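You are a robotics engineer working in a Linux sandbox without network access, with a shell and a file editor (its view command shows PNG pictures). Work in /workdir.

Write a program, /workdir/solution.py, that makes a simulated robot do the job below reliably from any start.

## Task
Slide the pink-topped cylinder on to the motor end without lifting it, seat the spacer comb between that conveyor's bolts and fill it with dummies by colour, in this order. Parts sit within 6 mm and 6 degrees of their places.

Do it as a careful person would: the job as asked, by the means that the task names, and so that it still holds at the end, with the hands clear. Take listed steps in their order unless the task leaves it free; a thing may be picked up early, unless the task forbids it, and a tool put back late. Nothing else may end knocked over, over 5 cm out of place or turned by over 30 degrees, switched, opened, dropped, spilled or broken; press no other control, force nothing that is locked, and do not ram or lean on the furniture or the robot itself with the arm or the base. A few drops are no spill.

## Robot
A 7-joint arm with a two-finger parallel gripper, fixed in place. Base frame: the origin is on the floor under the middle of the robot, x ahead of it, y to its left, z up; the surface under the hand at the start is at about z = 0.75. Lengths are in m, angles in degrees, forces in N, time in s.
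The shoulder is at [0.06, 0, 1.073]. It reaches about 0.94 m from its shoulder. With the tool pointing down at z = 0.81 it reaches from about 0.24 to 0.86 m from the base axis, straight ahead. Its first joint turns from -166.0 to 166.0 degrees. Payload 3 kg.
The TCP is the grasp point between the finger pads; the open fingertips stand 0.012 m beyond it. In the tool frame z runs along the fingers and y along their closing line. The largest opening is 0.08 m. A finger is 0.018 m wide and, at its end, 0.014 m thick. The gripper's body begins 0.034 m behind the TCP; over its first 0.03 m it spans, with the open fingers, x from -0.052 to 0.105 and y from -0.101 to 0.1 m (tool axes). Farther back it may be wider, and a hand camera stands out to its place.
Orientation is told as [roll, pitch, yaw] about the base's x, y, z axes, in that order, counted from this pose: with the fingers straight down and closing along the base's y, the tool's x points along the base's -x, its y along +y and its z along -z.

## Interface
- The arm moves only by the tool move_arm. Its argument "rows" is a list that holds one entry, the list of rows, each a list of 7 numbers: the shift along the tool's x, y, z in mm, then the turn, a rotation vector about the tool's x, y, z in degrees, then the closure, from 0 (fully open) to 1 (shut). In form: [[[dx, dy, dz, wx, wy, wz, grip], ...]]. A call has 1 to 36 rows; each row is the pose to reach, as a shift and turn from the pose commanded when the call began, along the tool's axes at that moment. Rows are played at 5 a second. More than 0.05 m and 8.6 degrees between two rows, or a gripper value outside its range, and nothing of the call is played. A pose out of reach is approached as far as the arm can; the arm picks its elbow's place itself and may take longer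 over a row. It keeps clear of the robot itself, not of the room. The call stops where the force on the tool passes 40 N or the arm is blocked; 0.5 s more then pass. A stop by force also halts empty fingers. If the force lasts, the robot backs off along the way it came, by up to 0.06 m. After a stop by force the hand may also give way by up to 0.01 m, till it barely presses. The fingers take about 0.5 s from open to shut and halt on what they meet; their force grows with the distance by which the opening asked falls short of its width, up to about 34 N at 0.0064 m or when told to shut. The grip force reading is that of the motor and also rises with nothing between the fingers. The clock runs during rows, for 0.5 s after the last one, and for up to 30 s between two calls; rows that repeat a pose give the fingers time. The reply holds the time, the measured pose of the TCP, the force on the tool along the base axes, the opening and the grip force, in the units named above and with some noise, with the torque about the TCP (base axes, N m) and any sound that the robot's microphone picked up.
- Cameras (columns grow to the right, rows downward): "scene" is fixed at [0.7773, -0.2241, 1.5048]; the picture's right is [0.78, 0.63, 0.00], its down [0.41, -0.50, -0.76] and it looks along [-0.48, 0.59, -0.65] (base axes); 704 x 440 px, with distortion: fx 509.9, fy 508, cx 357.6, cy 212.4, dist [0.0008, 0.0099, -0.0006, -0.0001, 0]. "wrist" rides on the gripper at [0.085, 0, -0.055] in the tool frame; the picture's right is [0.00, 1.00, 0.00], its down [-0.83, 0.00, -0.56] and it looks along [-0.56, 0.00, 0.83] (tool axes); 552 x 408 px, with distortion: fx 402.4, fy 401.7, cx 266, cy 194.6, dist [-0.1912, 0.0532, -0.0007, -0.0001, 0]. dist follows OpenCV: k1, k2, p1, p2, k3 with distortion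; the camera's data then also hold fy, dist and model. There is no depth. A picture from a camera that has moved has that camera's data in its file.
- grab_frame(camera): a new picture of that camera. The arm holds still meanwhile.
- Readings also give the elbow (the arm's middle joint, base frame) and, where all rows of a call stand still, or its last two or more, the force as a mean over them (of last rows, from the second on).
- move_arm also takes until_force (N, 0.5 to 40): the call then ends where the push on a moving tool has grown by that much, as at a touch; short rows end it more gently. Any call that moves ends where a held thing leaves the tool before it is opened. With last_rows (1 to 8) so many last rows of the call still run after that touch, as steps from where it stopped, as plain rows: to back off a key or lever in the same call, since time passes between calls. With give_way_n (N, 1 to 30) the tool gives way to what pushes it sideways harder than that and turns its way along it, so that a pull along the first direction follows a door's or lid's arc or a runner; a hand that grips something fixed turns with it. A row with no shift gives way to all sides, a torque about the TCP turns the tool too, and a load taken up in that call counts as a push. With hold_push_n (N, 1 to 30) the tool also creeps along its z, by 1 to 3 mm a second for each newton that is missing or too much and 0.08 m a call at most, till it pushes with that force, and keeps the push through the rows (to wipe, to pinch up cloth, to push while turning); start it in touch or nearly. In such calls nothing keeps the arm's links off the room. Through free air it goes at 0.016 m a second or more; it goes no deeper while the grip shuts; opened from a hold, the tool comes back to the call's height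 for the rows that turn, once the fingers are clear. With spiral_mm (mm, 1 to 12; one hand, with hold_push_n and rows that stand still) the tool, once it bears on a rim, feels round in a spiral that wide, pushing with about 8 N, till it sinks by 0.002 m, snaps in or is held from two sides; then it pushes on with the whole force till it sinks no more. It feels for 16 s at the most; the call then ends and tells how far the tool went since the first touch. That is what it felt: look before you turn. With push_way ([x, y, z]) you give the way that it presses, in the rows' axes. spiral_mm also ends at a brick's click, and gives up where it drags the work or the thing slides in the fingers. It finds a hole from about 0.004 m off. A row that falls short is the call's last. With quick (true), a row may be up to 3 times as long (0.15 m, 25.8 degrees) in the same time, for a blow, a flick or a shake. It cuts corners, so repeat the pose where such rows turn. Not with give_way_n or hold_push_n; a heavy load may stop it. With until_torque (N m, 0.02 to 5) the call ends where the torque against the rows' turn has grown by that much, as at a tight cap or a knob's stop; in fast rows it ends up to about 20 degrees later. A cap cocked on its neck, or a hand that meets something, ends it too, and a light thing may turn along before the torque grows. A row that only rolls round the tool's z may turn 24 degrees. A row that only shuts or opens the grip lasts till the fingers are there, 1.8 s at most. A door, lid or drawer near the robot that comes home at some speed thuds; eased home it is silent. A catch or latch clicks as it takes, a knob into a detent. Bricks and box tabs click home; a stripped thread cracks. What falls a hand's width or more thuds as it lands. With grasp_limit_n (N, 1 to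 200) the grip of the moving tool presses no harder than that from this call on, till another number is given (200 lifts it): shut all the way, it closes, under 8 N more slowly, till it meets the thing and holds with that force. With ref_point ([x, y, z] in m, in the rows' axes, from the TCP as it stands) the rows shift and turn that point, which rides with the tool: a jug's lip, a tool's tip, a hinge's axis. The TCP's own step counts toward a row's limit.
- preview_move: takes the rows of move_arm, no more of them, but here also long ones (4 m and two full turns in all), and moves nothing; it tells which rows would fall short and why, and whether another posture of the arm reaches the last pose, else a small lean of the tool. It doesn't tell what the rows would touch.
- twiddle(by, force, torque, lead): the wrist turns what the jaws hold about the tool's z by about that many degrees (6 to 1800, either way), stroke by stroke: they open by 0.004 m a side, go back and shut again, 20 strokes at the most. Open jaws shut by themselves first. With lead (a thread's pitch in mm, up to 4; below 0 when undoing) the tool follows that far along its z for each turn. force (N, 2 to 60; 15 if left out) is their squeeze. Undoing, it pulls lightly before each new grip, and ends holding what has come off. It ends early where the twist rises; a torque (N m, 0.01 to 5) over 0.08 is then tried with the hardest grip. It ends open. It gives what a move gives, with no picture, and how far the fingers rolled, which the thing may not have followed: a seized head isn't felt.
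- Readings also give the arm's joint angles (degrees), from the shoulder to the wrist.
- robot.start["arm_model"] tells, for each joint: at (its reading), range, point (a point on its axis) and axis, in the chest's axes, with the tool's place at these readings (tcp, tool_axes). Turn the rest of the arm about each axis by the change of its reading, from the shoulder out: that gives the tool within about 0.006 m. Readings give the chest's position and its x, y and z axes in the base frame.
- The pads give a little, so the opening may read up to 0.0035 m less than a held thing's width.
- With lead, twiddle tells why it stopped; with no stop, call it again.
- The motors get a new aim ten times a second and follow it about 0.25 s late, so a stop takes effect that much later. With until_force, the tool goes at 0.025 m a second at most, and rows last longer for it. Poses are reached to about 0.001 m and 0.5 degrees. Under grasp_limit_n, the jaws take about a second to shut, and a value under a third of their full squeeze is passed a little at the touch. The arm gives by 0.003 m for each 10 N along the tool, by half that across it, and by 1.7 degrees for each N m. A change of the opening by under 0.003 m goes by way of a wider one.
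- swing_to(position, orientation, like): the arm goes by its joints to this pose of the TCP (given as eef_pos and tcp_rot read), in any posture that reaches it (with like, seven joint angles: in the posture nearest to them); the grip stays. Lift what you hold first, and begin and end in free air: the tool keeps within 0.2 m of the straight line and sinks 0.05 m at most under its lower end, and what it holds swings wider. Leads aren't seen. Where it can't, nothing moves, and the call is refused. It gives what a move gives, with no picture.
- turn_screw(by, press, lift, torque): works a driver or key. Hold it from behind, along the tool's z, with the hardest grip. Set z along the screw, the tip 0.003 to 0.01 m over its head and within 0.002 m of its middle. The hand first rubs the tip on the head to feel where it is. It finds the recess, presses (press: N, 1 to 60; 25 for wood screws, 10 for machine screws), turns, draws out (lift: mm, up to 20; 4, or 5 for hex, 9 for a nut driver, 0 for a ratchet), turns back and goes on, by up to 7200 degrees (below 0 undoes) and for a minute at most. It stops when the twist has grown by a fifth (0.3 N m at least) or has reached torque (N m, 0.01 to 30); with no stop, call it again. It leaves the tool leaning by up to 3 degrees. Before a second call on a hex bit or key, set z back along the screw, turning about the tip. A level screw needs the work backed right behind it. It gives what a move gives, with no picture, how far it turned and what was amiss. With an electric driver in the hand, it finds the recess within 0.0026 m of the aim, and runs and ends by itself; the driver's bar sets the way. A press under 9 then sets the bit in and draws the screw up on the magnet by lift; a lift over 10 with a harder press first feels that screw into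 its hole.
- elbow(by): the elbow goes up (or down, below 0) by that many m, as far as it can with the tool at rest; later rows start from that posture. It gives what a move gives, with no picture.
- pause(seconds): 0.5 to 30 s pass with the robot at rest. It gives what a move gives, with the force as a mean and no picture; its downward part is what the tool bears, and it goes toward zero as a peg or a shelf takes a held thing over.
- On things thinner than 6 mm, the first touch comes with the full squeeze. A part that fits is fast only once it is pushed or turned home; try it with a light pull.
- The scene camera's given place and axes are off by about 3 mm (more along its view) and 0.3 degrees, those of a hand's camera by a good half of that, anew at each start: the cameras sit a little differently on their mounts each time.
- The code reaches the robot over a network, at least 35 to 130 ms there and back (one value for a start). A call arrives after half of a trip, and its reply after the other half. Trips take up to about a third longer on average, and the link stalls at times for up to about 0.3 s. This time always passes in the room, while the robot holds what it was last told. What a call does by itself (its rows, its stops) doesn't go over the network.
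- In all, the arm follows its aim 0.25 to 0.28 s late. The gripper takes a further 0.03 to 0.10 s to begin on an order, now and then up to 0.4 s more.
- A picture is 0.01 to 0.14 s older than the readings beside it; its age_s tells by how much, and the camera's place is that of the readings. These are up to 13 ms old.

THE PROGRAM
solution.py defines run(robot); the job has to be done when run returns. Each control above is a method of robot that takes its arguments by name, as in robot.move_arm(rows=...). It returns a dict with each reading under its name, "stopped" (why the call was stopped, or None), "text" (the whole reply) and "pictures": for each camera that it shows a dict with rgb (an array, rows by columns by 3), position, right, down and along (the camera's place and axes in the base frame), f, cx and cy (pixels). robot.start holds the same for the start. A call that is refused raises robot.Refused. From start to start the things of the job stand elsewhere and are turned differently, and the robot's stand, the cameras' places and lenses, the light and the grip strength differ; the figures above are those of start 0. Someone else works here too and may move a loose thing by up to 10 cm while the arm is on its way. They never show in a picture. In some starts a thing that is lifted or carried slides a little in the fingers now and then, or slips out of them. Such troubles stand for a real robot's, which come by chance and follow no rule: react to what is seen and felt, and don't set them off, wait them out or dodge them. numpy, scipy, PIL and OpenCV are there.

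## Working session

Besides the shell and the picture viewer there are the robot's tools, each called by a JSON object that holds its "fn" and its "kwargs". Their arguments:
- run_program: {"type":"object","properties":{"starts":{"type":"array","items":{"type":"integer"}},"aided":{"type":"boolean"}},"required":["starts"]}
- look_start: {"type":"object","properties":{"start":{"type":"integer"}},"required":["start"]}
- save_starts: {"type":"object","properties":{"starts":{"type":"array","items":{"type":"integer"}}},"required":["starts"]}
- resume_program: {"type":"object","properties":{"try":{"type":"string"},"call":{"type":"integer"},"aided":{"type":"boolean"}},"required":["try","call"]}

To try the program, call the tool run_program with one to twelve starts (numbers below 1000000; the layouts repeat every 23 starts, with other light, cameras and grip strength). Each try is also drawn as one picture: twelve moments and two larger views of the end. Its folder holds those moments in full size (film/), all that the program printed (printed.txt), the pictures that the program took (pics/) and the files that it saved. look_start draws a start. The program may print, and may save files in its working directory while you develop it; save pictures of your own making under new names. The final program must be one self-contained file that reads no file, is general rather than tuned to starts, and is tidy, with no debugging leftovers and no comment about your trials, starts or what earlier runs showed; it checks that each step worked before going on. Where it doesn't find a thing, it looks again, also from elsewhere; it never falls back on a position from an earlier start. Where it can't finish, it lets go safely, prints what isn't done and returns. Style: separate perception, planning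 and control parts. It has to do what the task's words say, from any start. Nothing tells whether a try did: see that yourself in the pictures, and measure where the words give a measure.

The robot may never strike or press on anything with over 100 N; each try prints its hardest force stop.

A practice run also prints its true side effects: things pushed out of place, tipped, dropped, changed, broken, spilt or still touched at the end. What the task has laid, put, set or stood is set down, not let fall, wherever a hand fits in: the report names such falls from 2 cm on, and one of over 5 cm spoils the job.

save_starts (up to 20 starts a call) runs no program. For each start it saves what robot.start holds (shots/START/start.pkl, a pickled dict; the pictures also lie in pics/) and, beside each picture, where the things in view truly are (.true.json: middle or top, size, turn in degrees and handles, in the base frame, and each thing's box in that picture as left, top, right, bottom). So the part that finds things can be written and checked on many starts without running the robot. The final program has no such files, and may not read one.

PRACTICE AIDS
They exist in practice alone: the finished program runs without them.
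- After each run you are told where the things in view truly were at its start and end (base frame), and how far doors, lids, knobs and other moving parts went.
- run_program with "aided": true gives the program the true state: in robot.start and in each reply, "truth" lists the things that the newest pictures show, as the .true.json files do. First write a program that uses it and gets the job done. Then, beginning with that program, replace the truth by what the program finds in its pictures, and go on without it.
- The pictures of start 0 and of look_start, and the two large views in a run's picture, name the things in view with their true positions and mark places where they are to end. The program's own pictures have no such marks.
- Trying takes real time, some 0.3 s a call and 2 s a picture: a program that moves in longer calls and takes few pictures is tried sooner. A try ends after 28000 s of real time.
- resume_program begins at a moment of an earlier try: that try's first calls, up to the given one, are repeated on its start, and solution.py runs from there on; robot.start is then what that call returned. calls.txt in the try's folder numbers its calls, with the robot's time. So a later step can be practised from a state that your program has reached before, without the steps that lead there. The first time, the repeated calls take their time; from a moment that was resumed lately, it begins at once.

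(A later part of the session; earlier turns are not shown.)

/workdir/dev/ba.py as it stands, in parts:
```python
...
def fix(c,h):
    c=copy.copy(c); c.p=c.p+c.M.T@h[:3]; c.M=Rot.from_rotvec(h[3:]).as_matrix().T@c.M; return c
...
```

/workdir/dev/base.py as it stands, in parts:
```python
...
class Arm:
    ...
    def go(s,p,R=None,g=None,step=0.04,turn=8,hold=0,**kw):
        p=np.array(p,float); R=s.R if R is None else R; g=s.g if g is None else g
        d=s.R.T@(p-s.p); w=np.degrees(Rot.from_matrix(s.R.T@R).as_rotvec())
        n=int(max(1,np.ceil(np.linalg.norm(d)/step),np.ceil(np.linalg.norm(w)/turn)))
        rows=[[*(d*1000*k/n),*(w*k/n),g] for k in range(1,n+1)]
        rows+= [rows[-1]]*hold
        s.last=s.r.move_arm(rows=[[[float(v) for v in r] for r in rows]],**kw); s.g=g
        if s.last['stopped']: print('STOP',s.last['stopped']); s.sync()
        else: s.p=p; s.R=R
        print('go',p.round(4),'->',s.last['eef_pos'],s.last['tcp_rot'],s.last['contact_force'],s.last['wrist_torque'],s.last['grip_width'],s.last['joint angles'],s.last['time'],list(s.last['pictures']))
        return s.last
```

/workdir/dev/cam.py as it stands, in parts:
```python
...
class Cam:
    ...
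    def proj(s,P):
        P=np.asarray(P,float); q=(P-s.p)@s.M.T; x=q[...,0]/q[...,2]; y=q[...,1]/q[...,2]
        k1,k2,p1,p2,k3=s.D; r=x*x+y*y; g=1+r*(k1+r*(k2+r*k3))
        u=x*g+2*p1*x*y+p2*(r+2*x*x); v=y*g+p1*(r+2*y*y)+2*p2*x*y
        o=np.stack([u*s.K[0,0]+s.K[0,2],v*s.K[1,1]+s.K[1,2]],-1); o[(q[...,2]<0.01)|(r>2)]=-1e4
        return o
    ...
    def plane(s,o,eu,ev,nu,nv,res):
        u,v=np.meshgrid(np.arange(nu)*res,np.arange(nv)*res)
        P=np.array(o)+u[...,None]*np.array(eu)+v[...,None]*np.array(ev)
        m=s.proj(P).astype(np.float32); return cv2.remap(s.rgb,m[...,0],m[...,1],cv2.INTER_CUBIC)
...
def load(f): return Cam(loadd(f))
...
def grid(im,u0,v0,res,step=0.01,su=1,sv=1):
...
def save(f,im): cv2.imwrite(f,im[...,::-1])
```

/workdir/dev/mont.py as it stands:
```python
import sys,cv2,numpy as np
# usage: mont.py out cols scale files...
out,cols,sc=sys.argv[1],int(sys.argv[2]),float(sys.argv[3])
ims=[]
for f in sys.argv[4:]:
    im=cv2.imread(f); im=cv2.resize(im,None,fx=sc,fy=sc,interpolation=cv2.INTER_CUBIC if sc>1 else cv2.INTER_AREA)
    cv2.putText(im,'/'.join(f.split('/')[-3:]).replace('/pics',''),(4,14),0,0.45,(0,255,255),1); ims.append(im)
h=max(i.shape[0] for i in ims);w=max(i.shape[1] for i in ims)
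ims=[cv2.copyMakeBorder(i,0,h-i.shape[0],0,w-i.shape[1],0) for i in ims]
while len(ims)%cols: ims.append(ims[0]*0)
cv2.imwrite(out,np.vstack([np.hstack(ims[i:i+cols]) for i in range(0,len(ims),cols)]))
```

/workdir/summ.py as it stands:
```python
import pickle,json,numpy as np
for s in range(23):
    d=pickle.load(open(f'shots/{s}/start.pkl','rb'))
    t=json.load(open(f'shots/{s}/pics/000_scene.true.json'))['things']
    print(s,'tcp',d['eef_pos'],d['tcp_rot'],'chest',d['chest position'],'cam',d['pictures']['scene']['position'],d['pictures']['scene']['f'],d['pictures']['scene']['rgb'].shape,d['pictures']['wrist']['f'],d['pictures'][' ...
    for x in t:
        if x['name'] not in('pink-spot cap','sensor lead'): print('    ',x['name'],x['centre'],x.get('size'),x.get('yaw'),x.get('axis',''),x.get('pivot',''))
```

View /tmp/a.png

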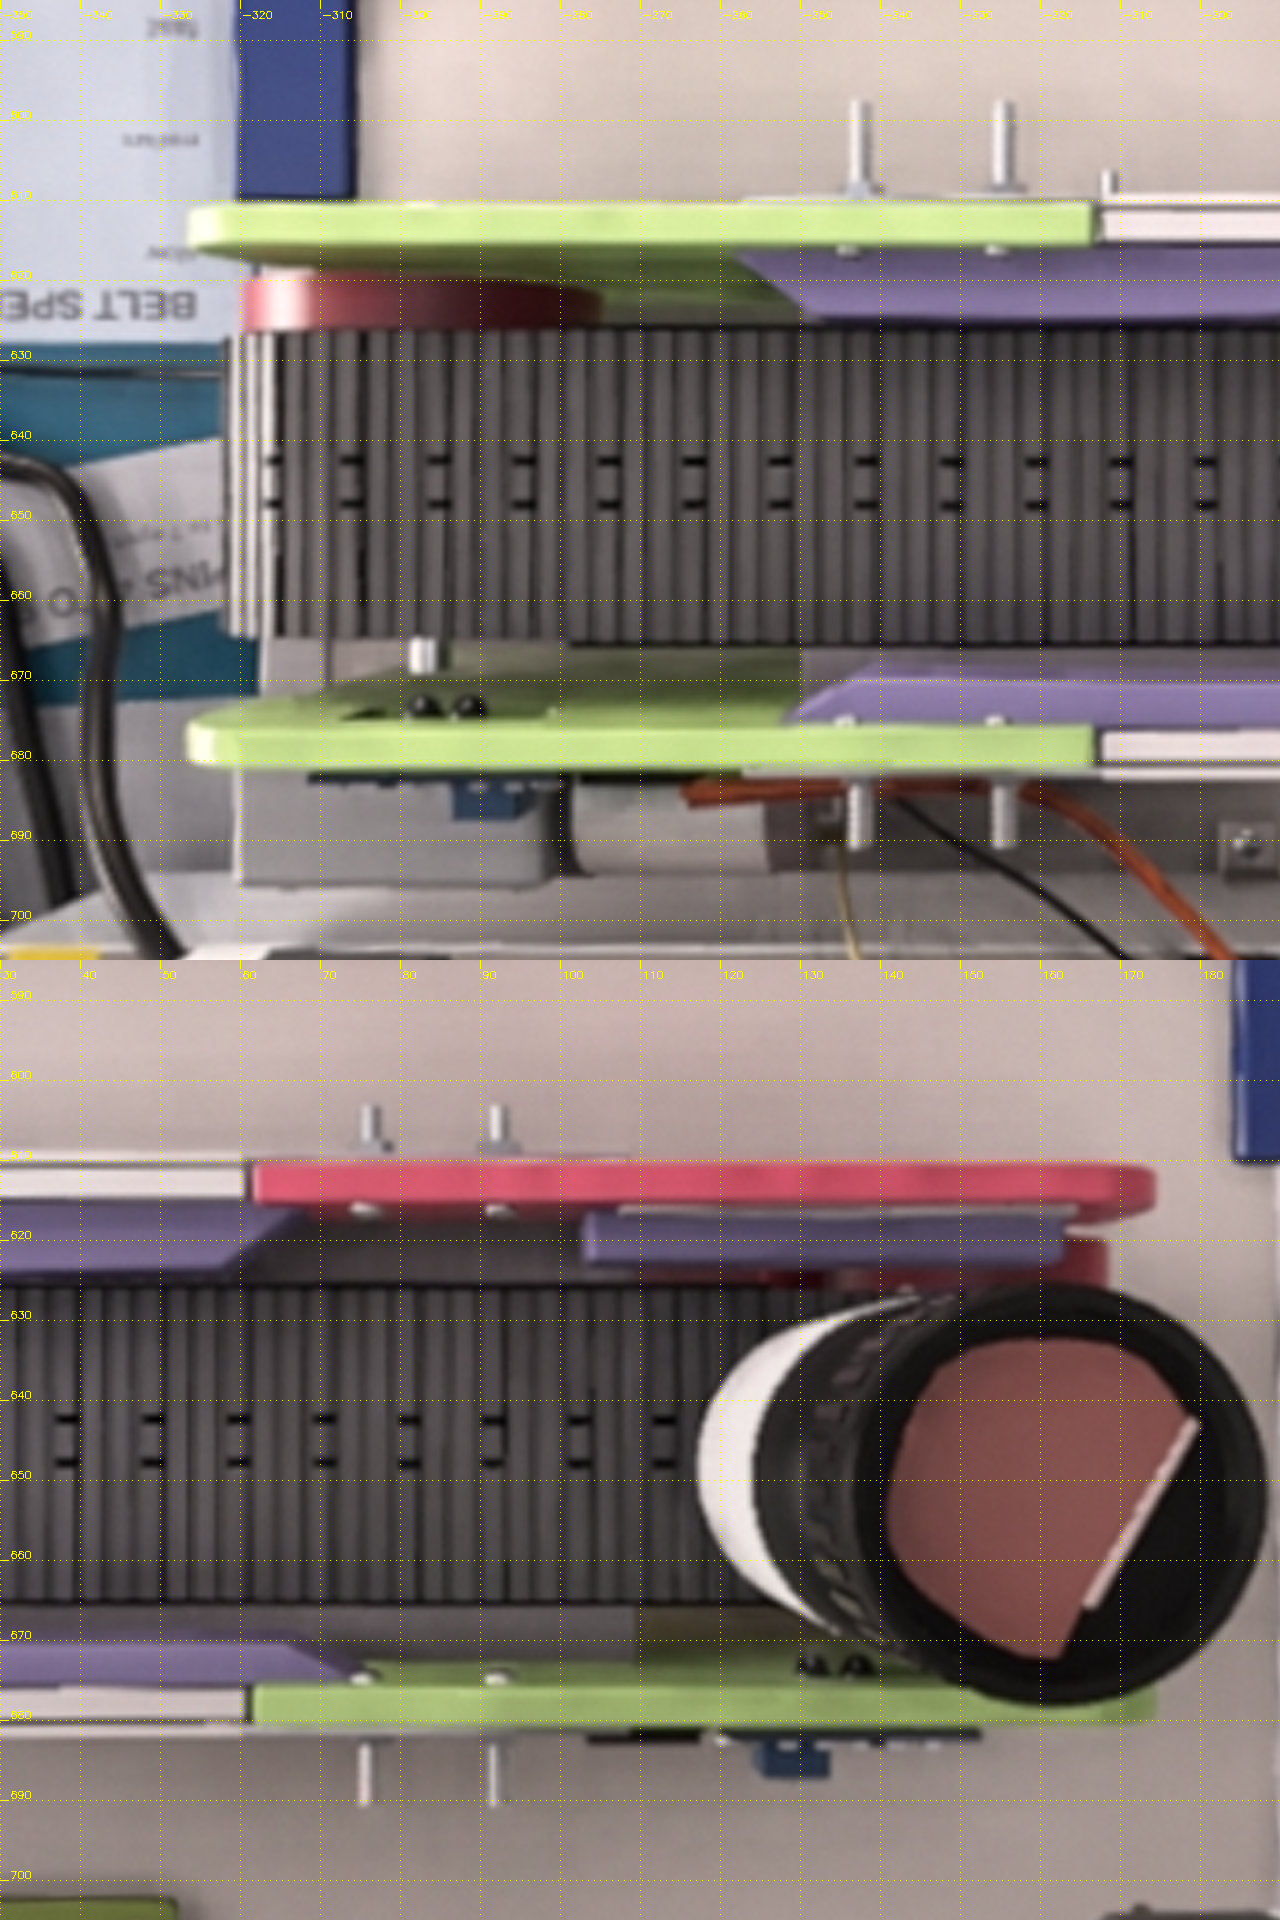

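```bash
cd /workdir/dev; cat > t3.py <<'E'
from cam import *
from ba import fix
h=np.load("005_start7_h.npy")
L=lambda n:fix(load(f'../runs/005_start7/pics/{n:03d}_wrist.png'),h)
res=0.0002
def top(n,y0,z,x0=0.585,w=0.16,hh=0.12): return grid(L(n).plane([x0,y0,z],[0,1,0],[1,0,0],int(round(w/res)),int(hh/res),res),y0,x0,res)
def side(n,y0,x,z0=0.74,w=0.16,hh=0.12): return grid(L(n).plane([x,y0,z0],[0,1,0],[0,0,1],int(round(w/res)),int(hh/res),res),y0,z0,res)
save('/tmp/a.png',np.vstack([np.hstack([side(2,-0.35,0.610),side(14,0.03,0.610)]),top(34,-0.105,0.770,0.445,0.32,0.11),np.hstack([top(31,0.1,0.902,0.61,0.08,0.08),top(49,0.1,0.902,0.61,0.08,0.08),top(11,0.1,0.902,0.61,0.08,0.08),side(11,0.1,0.630,0.825,0.08,0.08)])]))
E
python3 t3.py
```

```text
(no output)
```

View /tmp/a.png

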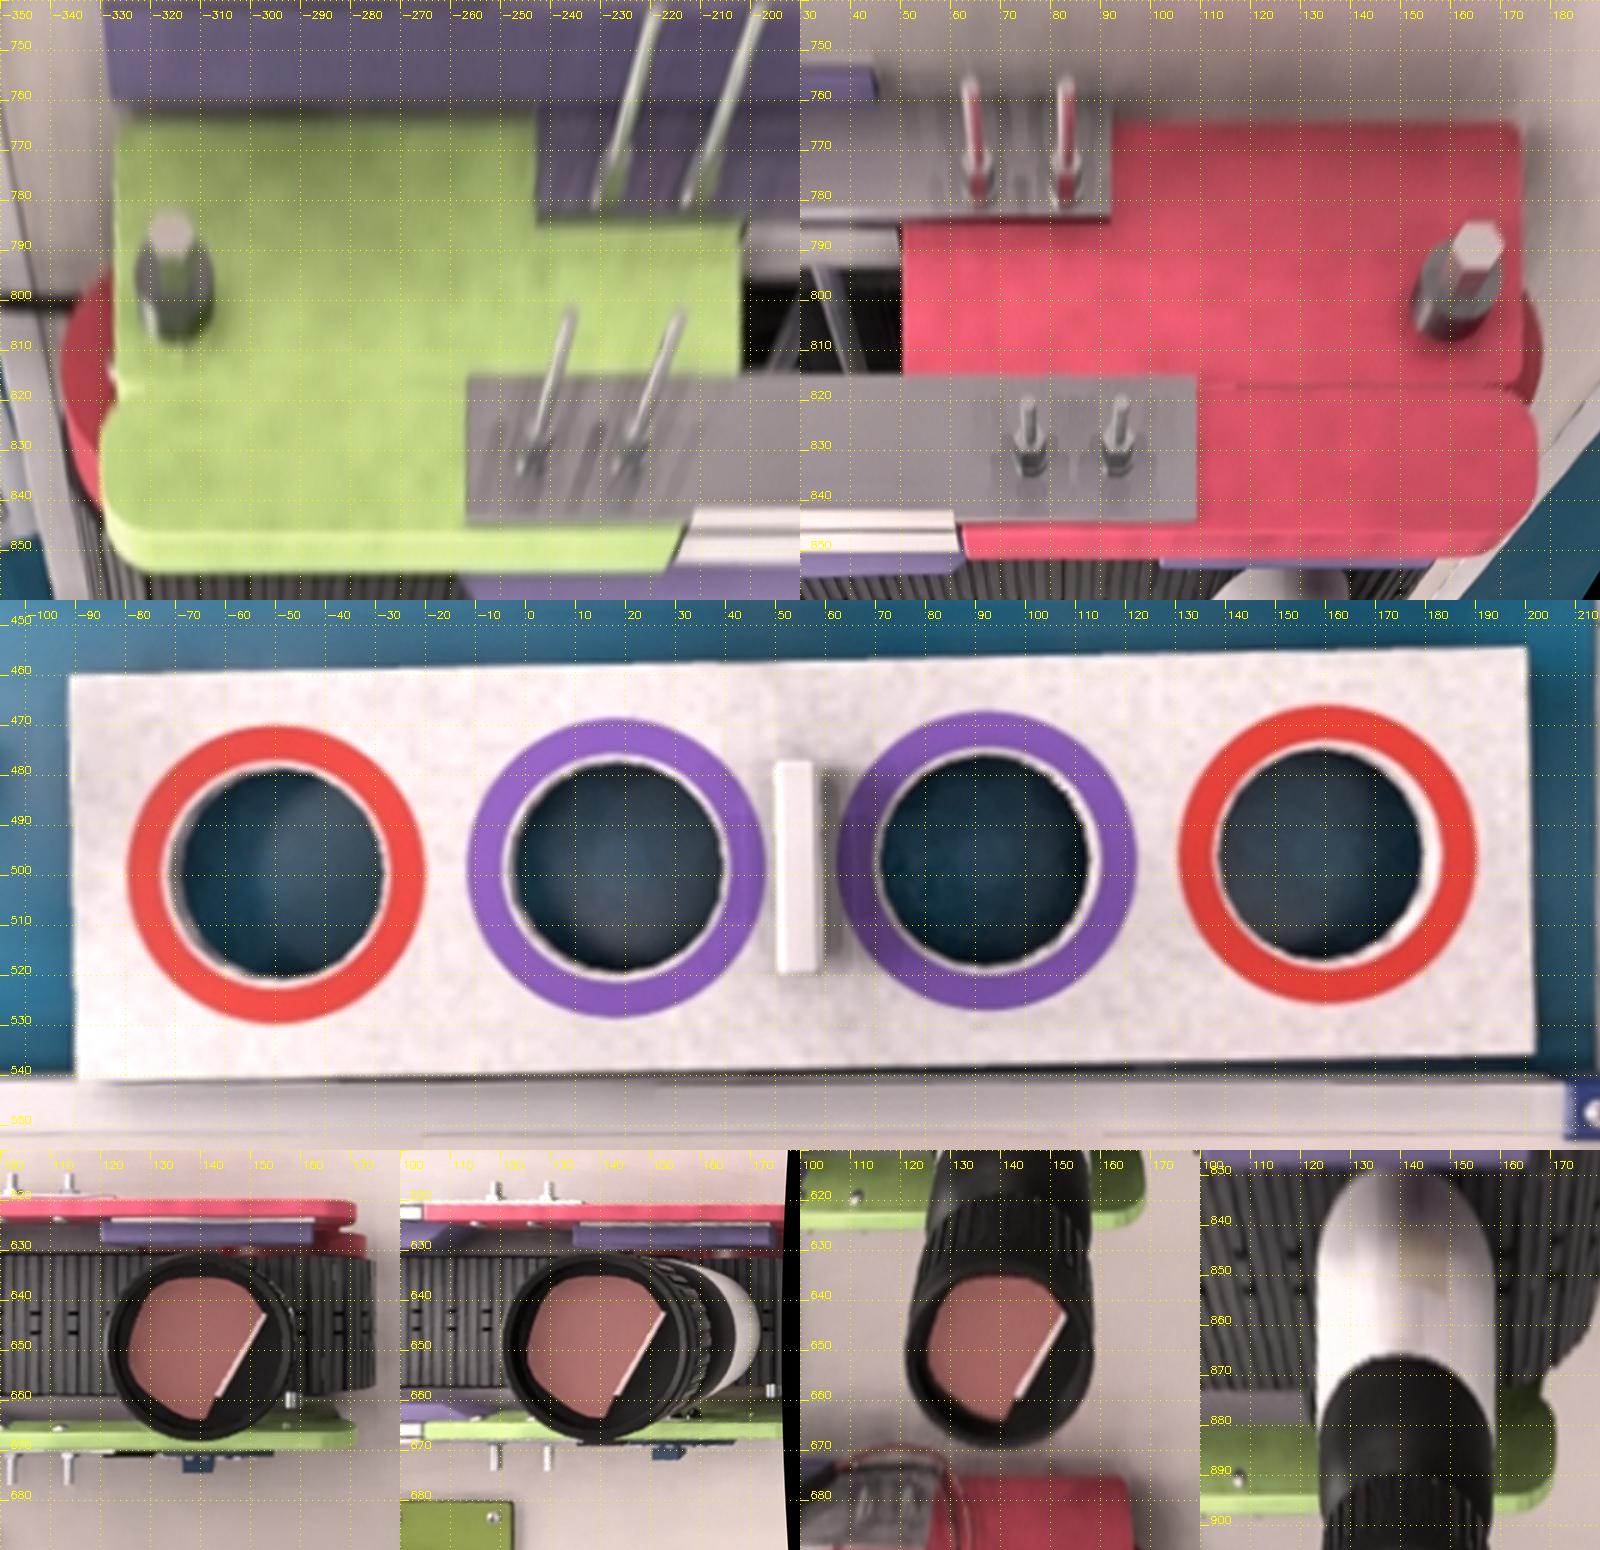

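{"fn": "save_starts", "kwargs": {"starts": [23,24,25,26,27,28,29,30,31,32,33,34,35,36,37,38,39,40,41,42]}}

```text
shots/23: start.pkl, pics/000_scene.true.json, pics/000_wrist.true.json
shots/24: start.pkl, pics/000_scene.true.json, pics/000_wrist.true.json
shots/25: start.pkl, pics/000_scene.true.json, pics/000_wrist.true.json
shots/26: start.pkl, pics/000_scene.true.json, pics/000_wrist.true.json
shots/27: start.pkl, pics/000_scene.true.json, pics/000_wrist.true.json
shots/28: start.pkl, pics/000_scene.true.json, pics/000_wrist.true.json
shots/29: start.pkl, pics/000_scene.true.json, pics/000_wrist.true.json
shots/30: start.pkl, pics/000_scene.true.json, pics/000_wrist.true.json
shots/31: start.pkl, pics/000_scene.true.json, pics/000_wrist.true.json
shots/32: start.pkl, pics/000_scene.true.json, pics/000_wrist.true.json
shots/33: start.pkl, pics/000_scene.true.json, pics/000_wrist.true.json
shots/34: start.pkl, pics/000_scene.true.json, pics/000_wrist.true.json
shots/35: start.pkl, pics/000_scene.true.json, pics/000_wrist.true.json
shots/36: start.pkl, pics/000_scene.true.json, pics/000_wrist.true.json
shots/37: start.pkl, pics/000_scene.true.json, pics/000_wrist.true.json
shots/38: start.pkl, pics/000_scene.true.json, pics/000_wrist.true.json
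shots/39: start.pkl, pics/000_scene.true.json, pics/000_wrist.true.json
shots/40: start.pkl, pics/000_scene.true.json, pics/000_wrist.true.json
shots/41: start.pkl, pics/000_scene.true.json, pics/000_wrist.true.json
shots/42: start.pkl, pics/000_scene.true.json, pics/000_wrist.true.json
```

{"fn": "save_starts", "kwargs": {"starts": [43,44,45,46,47,48,49,50,51,52,53,54,55,56,57,58,59,60,61,62]}}

```text
shots/43: start.pkl, pics/000_scene.true.json, pics/000_wrist.true.json
shots/44: start.pkl, pics/000_scene.true.json, pics/000_wrist.true.json
shots/45: start.pkl, pics/000_scene.true.json, pics/000_wrist.true.json
shots/46: start.pkl, pics/000_scene.true.json, pics/000_wrist.true.json
shots/47: start.pkl, pics/000_scene.true.json, pics/000_wrist.true.json
shots/48: start.pkl, pics/000_scene.true.json, pics/000_wrist.true.json
shots/49: start.pkl, pics/000_scene.true.json, pics/000_wrist.true.json
shots/50: start.pkl, pics/000_scene.true.json, pics/000_wrist.true.json
shots/51: start.pkl, pics/000_scene.true.json, pics/000_wrist.true.json
shots/52: start.pkl, pics/000_scene.true.json, pics/000_wrist.true.json
shots/53: start.pkl, pics/000_scene.true.json, pics/000_wrist.true.json
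shots/54: start.pkl, pics/000_scene.true.json, pics/000_wrist.true.json
shots/55: start.pkl, pics/000_scene.true.json, pics/000_wrist.true.json
shots/56: start.pkl, pics/000_scene.true.json, pics/000_wrist.true.json
shots/57: start.pkl, pics/000_scene.true.json, pics/000_wrist.true.json
shots/58: start.pkl, pics/000_scene.true.json, pics/000_wrist.true.json
shots/59: start.pkl, pics/000_scene.true.json, pics/000_wrist.true.json
shots/60: start.pkl, pics/000_scene.true.json, pics/000_wrist.true.json
shots/61: start.pkl, pics/000_scene.true.json, pics/000_wrist.true.json
shots/62: start.pkl, pics/000_scene.true.json, pics/000_wrist.true.json
```

```bash
cd /workdir; sed -i 's/range(23)/[0,23,46,7,30,53]/' summ.py; python3 summ.py | grep -v 'note\|lead\|selector\|switch'; mv summ.py dev/; python3 dev/mont.py /tmp/a.png 5 0.56 shots/{23..57}/pics/000_scene.png
```

```text
0 tcp [0.3634, 0.3303, 1.0633] [0.0, 0.0, 0.0] chest [0.0, 0.0001, 1.0732] cam [ 0.7773 -0.2241  1.5048] 509.9 (440, 704, 3) 402.4 (408, 552, 3)
     pink-topped cylinder [0.361, 0.628, 0.864] [0.04, 0.04, 0.07] -45.0  
     spacer comb [0.303, 0.47, 0.771] [0.292, 0.081, 0.043] -45.0  
     red dummy [0.304, 0.227, 0.785] [0.04, 0.04, 0.07] 1.0  
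     purple dummy [0.544, 0.247, 0.785] [0.04, 0.04, 0.07] -144.0  
     purple dummy [0.517, 0.116, 0.785] [0.04, 0.04, 0.07] -110.0  
     red dummy [0.412, 0.29, 0.785] [0.04, 0.04, 0.07] 171.0  
     front drive wheel [0.676, 0.3, 0.801] None None [0.71, 0.71, 0.0] [0.681, 0.304, 0.801]
23 tcp [0.3769, -0.0114, 1.1075] [0.0, 0.0, 0.0] chest [-0.0001, 0.0001, 1.0729] cam [-0.3197  0.6525  1.5001] 558.1 (440, 704, 3) 402.4 (408, 552, 3)
     pink-topped cylinder [0.361, 0.628, 0.864] [0.04, 0.04, 0.07] -45.0  
     spacer comb [0.303, 0.47, 0.771] [0.292, 0.081, 0.043] -45.0  
     red dummy [0.304, 0.227, 0.785] [0.04, 0.04, 0.07] 1.0  
     purple dummy [0.544, 0.247, 0.785] [0.04, 0.04, 0.07] -144.0  
     purple dummy [0.517, 0.116, 0.785] [0.04, 0.04, 0.07] -110.0  
     red dummy [0.412, 0.29, 0.785] [0.04, 0.04, 0.07] 171.0  
46 tcp [0.1686, 0.3634, 1.1421] [0.0, 0.0, 0.0] chest [-0.0, 0.0, 1.073] cam [ 0.6536 -0.2589  1.5588] 493.7 (440, 704, 3) 402.4 (408, 552, 3)
     pink-topped cylinder [0.361, 0.628, 0.864] [0.04, 0.04, 0.07] -45.0  
     spacer comb [0.303, 0.47, 0.771] [0.292, 0.081, 0.043] -45.0  
     red dummy [0.304, 0.227, 0.785] [0.04, 0.04, 0.07] 1.0  
     purple dummy [0.544, 0.247, 0.785] [0.04, 0.04, 0.07] -144.0  
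     purple dummy [0.517, 0.116, 0.785] [0.04, 0.04, 0.07] -110.0  
     red dummy [0.412, 0.29, 0.785] [0.04, 0.04, 0.07] 171.0  
7 tcp [0.3955, -0.2808, 1.0834] [0.0, 0.0, 0.0] chest [0.0001, -0.0, 1.073] cam [0.9138 0.352  1.5854] 525.1 (440, 704, 3) 402.4 (408, 552, 3)
     pink-topped cylinder [0.65, 0.139, 0.864] [0.04, 0.04, 0.07] -90.0  
     spacer comb [0.499, 0.054, 0.771] [0.292, 0.081, 0.043] -89.0  
     red dummy [0.476, -0.181, 0.785] [0.04, 0.04, 0.07] 119.0  
     purple dummy [0.382, -0.121, 0.785] [0.04, 0.04, 0.07] -144.0  
     purple dummy [0.399, 0.031, 0.785] [0.04, 0.04, 0.07] 162.0  
     red dummy [0.486, -0.318, 0.785] [0.04, 0.04, 0.07] 118.0  
     front drive wheel [0.641, -0.316, 0.801] None None [1.0, 0.0, 0.0] [0.647, -0.316, 0.801]
30 tcp [0.3912, -0.1211, 1.1239] [0.0, 0.0, 0.0] chest [-0.0, 0.0001, 1.0728] cam [1.043  0.4033 1.414 ] 582.3 (440, 704, 3) 402.4 (408, 552, 3)
     pink-topped cylinder [0.65, 0.139, 0.864] [0.04, 0.04, 0.07] -90.0  
     spacer comb [0.499, 0.054, 0.771] [0.292, 0.081, 0.043] -89.0  
     red dummy [0.476, -0.181, 0.785] [0.04, 0.04, 0.07] 119.0  
     purple dummy [0.382, -0.121, 0.785] [0.04, 0.04, 0.07] -144.0  
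     purple dummy [0.399, 0.031, 0.785] [0.04, 0.04, 0.07] 162.0  
     red dummy [0.486, -0.318, 0.785] [0.04, 0.04, 0.07] 118.0  
53 tcp [0.3094, -0.4272, 1.1156] [0.0, 0.0, 0.0] chest [0.0, -0.0, 1.0729] cam [0.1124 0.5714 1.4336] 555.2 (440, 704, 3) 402.4 (408, 552, 3)
     pink-topped cylinder [0.65, 0.139, 0.864] [0.04, 0.04, 0.07] -90.0  
     spacer comb [0.499, 0.054, 0.771] [0.292, 0.081, 0.043] -89.0  
     red dummy [0.476, -0.181, 0.785] [0.04, 0.04, 0.07] 119.0  
     purple dummy [0.382, -0.121, 0.785] [0.04, 0.04, 0.07] -144.0  
     purple dummy [0.399, 0.031, 0.785] [0.04, 0.04, 0.07] 162.0  
     red dummy [0.486, -0.318, 0.785] [0.04, 0.04, 0.07] 118.0  
```

View /tmp/a.png

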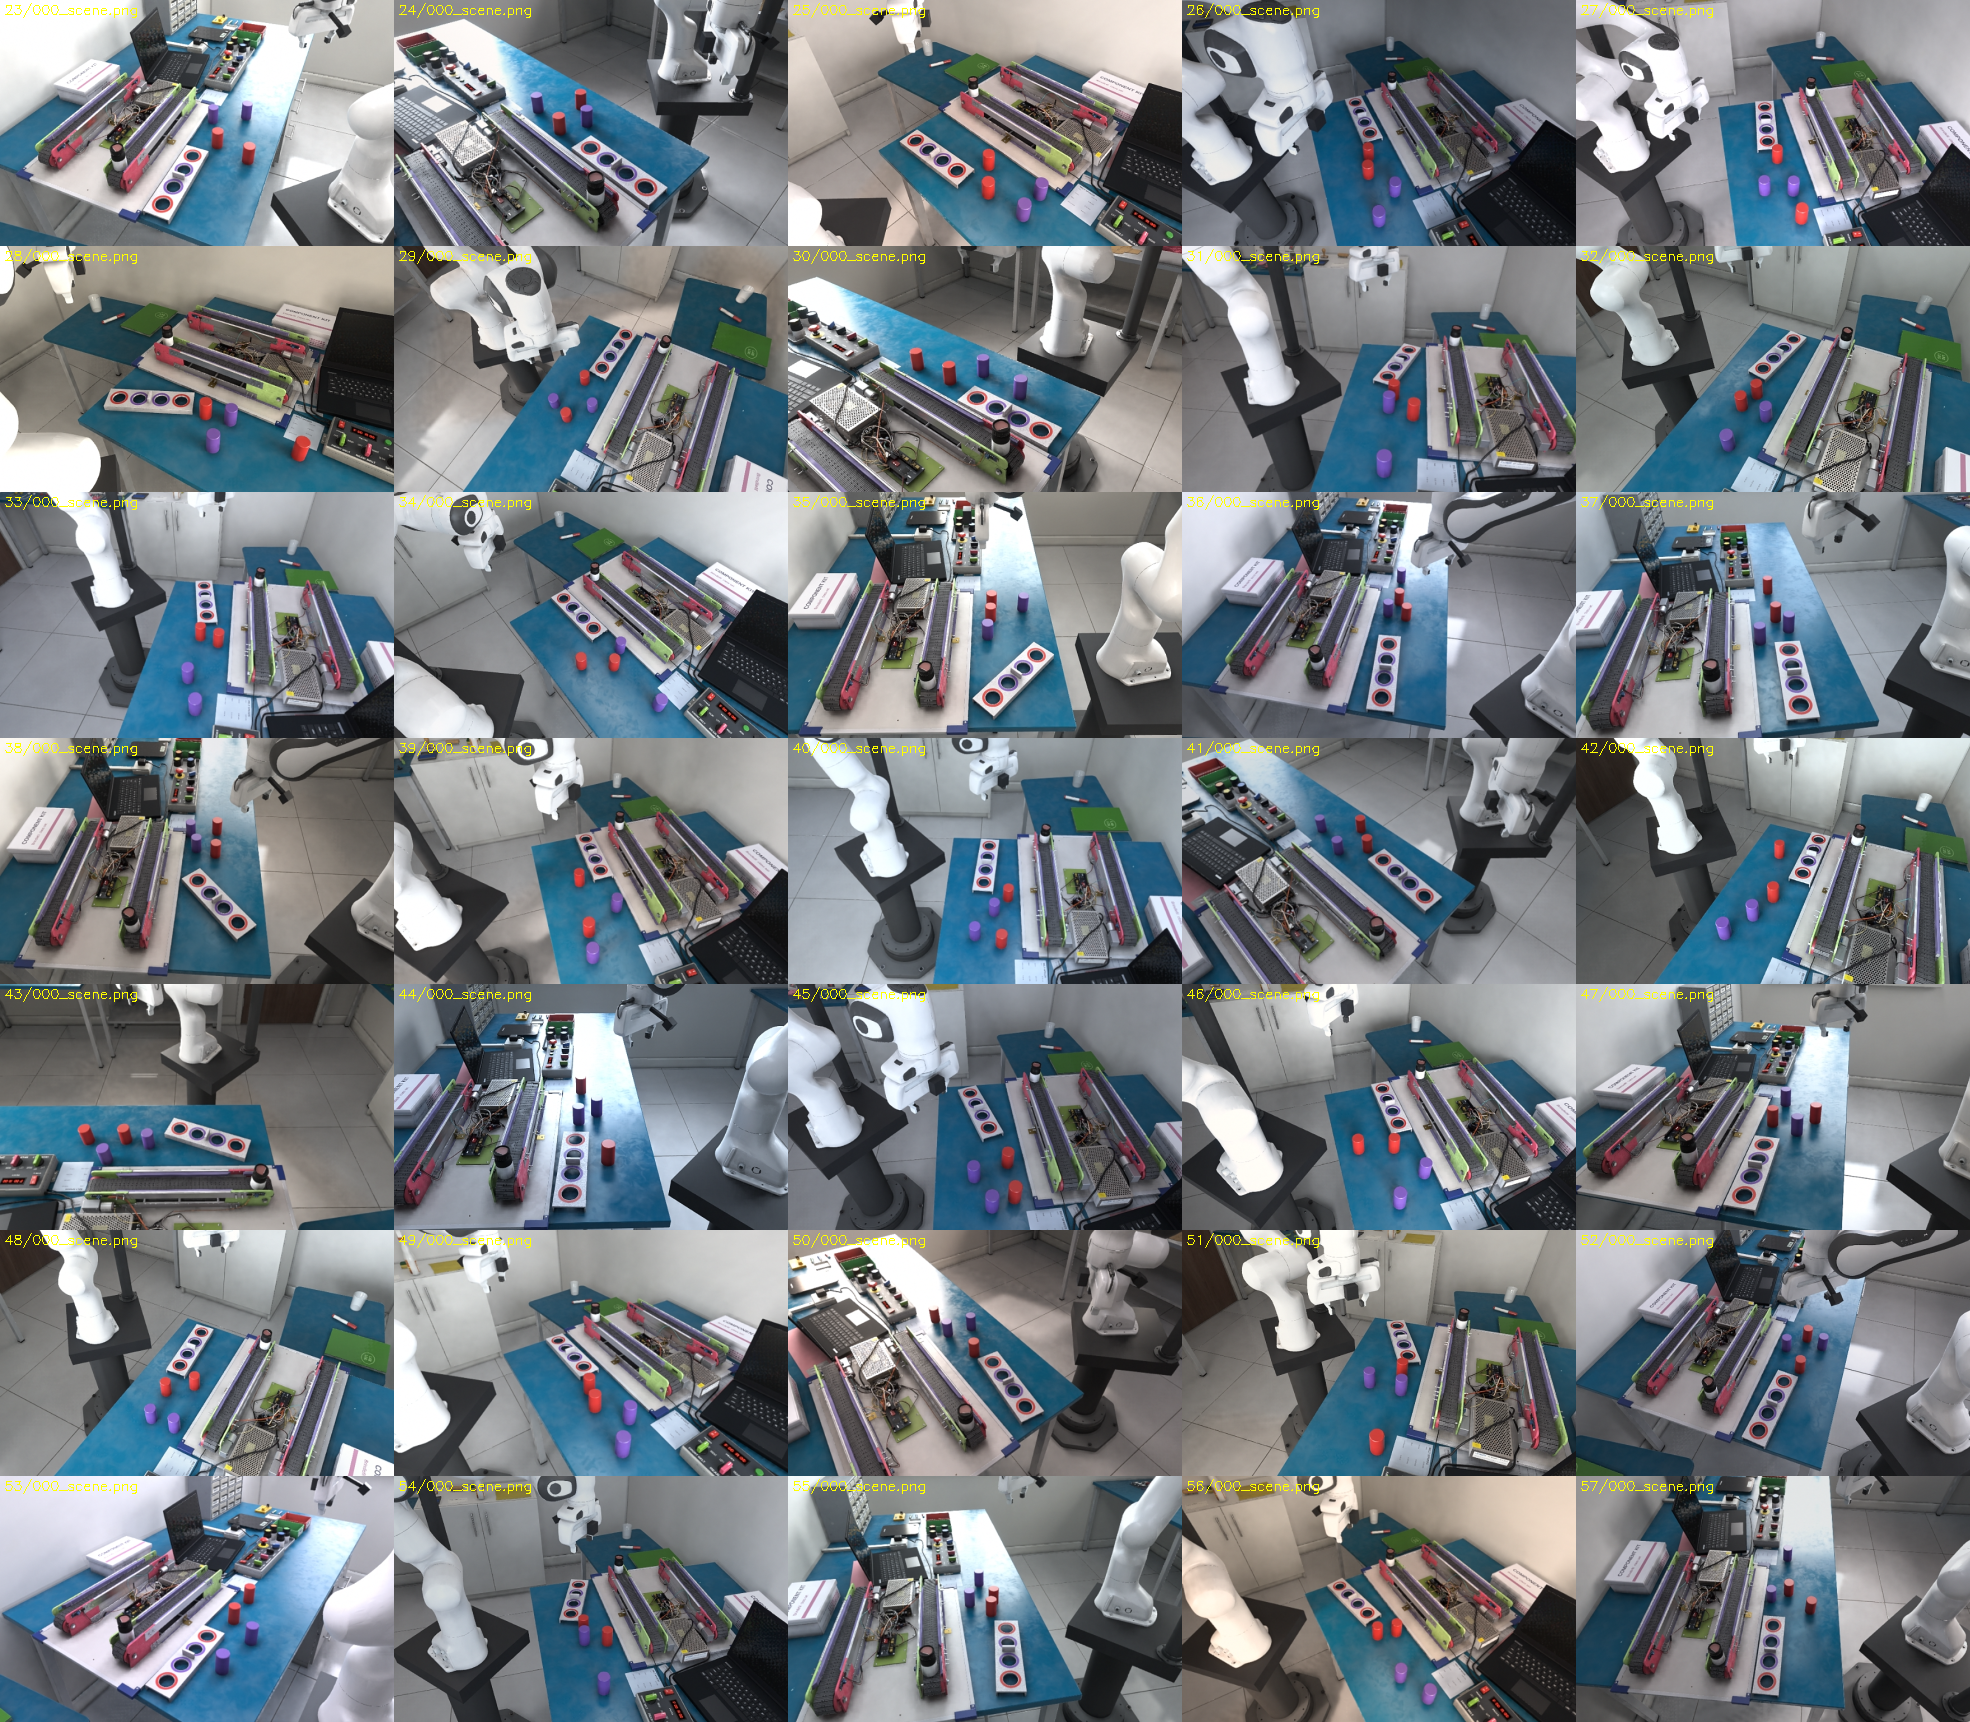

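```bash
cd /workdir/dev; cat > t4.py <<'E'
from cam import *
import pickle,collections
S=collections.defaultdict(list)
for s in range(63):
    d=pickle.load(open(f'../shots/{s}/start.pkl','rb')); t=json.load(open(f'../shots/{s}/pics/000_scene.true.json'))['things']
    for cn in ('wrist','scene'):
        c=Cam(d['pictures'][cn])
        def add(n,P):
            for u,v in c.proj(np.array(P,float).reshape(-1,3)):
                if 3<u<c.rgb.shape[1]-3 and 3<v<c.rgb.shape[0]-3 and not(cn=='wrist' and v>280 and (u<135 or u>390)): S[n,cn].append(c.rgb[int(round(v)),int(round(u))])
        for x in t:
            p=np.array(x['centre']); a=np.radians(x.get('yaw',0)); e=np.array([np.cos(a),np.sin(a),0]); f=np.array([-e[1],e[0],0]); Z=np.array([0,0,1.])
            if 'dummy' in x['name']: add(x['name'],[p+Z*h for h in (-.03,-.015,0,.035)])
            if 'comb' in x['name']:
                for k,n in((-.105,'rring'),(.105,'rring'),(.035,'pring'),(-.035,'pring')): add(n,[p+e*k+f*.0265,p+e*k-f*.0265])
                add('white',[p+e*k+f*j for k in(-.07,.07) for j in (-.03,.03)])
            if x['name'].startswith('pink-t'):
                o=p+e*.2143-f*.0038; o[2]=.845; W=lambda u,v,w:o+(e*u+f*v+Z*w)/1000
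                add('pink',[p+Z*.039])
                if cn=='wrist':
                    add('green',[W(u,-35.3,w) for u in(195,220) for w in(-15,-45)]); add('redpl',[W(-u,-35.3,w) for u in(195,215) for w in(-15,-45)])
                    add('guide',[W(u,26,-6) for u in(-100,0,100)]); add('belt',[W(u,5,-16) for u in(-100,0,100)]); add('board',[W(u,-75,-82) for u in(-150,-70,100)])
                add('table',[W(u,-320,-95) for u in(-100,0,100,200)])
col={'red dummy':(255,0,0),'purple dummy':(160,0,255),'rring':(255,140,0),'pring':(0,0,255),'white':(0,0,0),'pink':(255,150,200),'green':(0,200,0),'redpl':(140,0,40),'guide':(150,150,220),'belt':(120,120,120),'board':(160,130,60),'table':(0,200,220)}
ims=[]
for cn in('wrist','scene'):
    im=np.full((900,900,3),255,np.uint8)
    for k in range(-5,6): im[450+k*80]=220; im[:,450+k*80]=220
    for i,(n,cl) in enumerate(col.items()):
        cv2.putText(im,n,(5,20+18*i),0,.5,cl,1)
        if (n,cn) not in S: continue
        A=np.array(S[n,cn],float); m=A.max(1)+10
        print(cn,n,len(A),np.percentile(A,[3,50,97],axis=0).round().tolist())
        for a,b in zip((A[:,0]-A[:,1])/m,(A[:,2]-A[:,1])/m): cv2.circle(im,(int(450+a*400),int(450-b*400)),2,cl,-1)
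    ims.append(im[150:700])
save('/tmp/a.png',np.hstack(ims))
E
python3 t4.py
```

```text
wrist red dummy 408 [[75.0, 23.0, 26.0], [146.0, 42.0, 42.0], [252.0, 109.0, 113.0]]
wrist purple dummy 354 [[42.0, 32.0, 67.0], [80.0, 58.0, 126.0], [170.0, 128.0, 225.0]]
wrist rring 132 [[157.0, 50.0, 47.0], [190.0, 76.0, 74.0], [238.0, 185.0, 188.0]]
wrist pring 135 [[97.0, 70.0, 137.0], [126.0, 94.0, 170.0], [212.0, 207.0, 238.0]]
wrist white 137 [[173.0, 173.0, 176.0], [209.0, 209.0, 215.0], [254.0, 246.0, 252.0]]
wrist pink 10 [[117.0, 74.0, 72.0], [140.0, 96.0, 96.0], [165.0, 107.0, 107.0]]
wrist green 176 [[113.0, 139.0, 86.0], [155.0, 187.0, 120.0], [212.0, 246.0, 167.0]]
wrist redpl 97 [[140.0, 56.0, 71.0], [175.0, 70.0, 88.0], [215.0, 88.0, 112.0]]
wrist guide 89 [[62.0, 58.0, 80.0], [93.0, 85.0, 121.0], [142.0, 130.0, 169.0]]
wrist belt 100 [[47.0, 48.0, 52.0], [67.0, 66.0, 71.0], [96.0, 89.0, 92.0]]
wrist board 134 [[161.0, 153.0, 156.0], [196.0, 190.0, 190.0], [246.0, 238.0, 233.0]]
wrist table 153 [[40.0, 83.0, 101.0], [67.0, 123.0, 152.0], [162.0, 190.0, 213.0]]
scene red dummy 504 [[66.0, 20.0, 24.0], [173.0, 53.0, 50.0], [251.0, 150.0, 166.0]]
scene purple dummy 504 [[38.0, 30.0, 66.0], [106.0, 78.0, 162.0], [179.0, 157.0, 240.0]]
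scene rring 252 [[75.0, 48.0, 50.0], [182.0, 100.0, 102.0], [241.0, 220.0, 224.0]]
scene pring 252 [[56.0, 57.0, 75.0], [135.0, 116.0, 169.0], [229.0, 223.0, 242.0]]
scene white 252 [[159.0, 162.0, 167.0], [206.0, 204.0, 209.0], [252.0, 248.0, 253.0]]
scene pink 63 [[47.0, 37.0, 37.0], [134.0, 91.0, 90.0], [170.0, 129.0, 136.0]]
scene table 252 [[28.0, 74.0, 93.0], [50.0, 111.0, 141.0], [202.0, 200.0, 224.0]]
```

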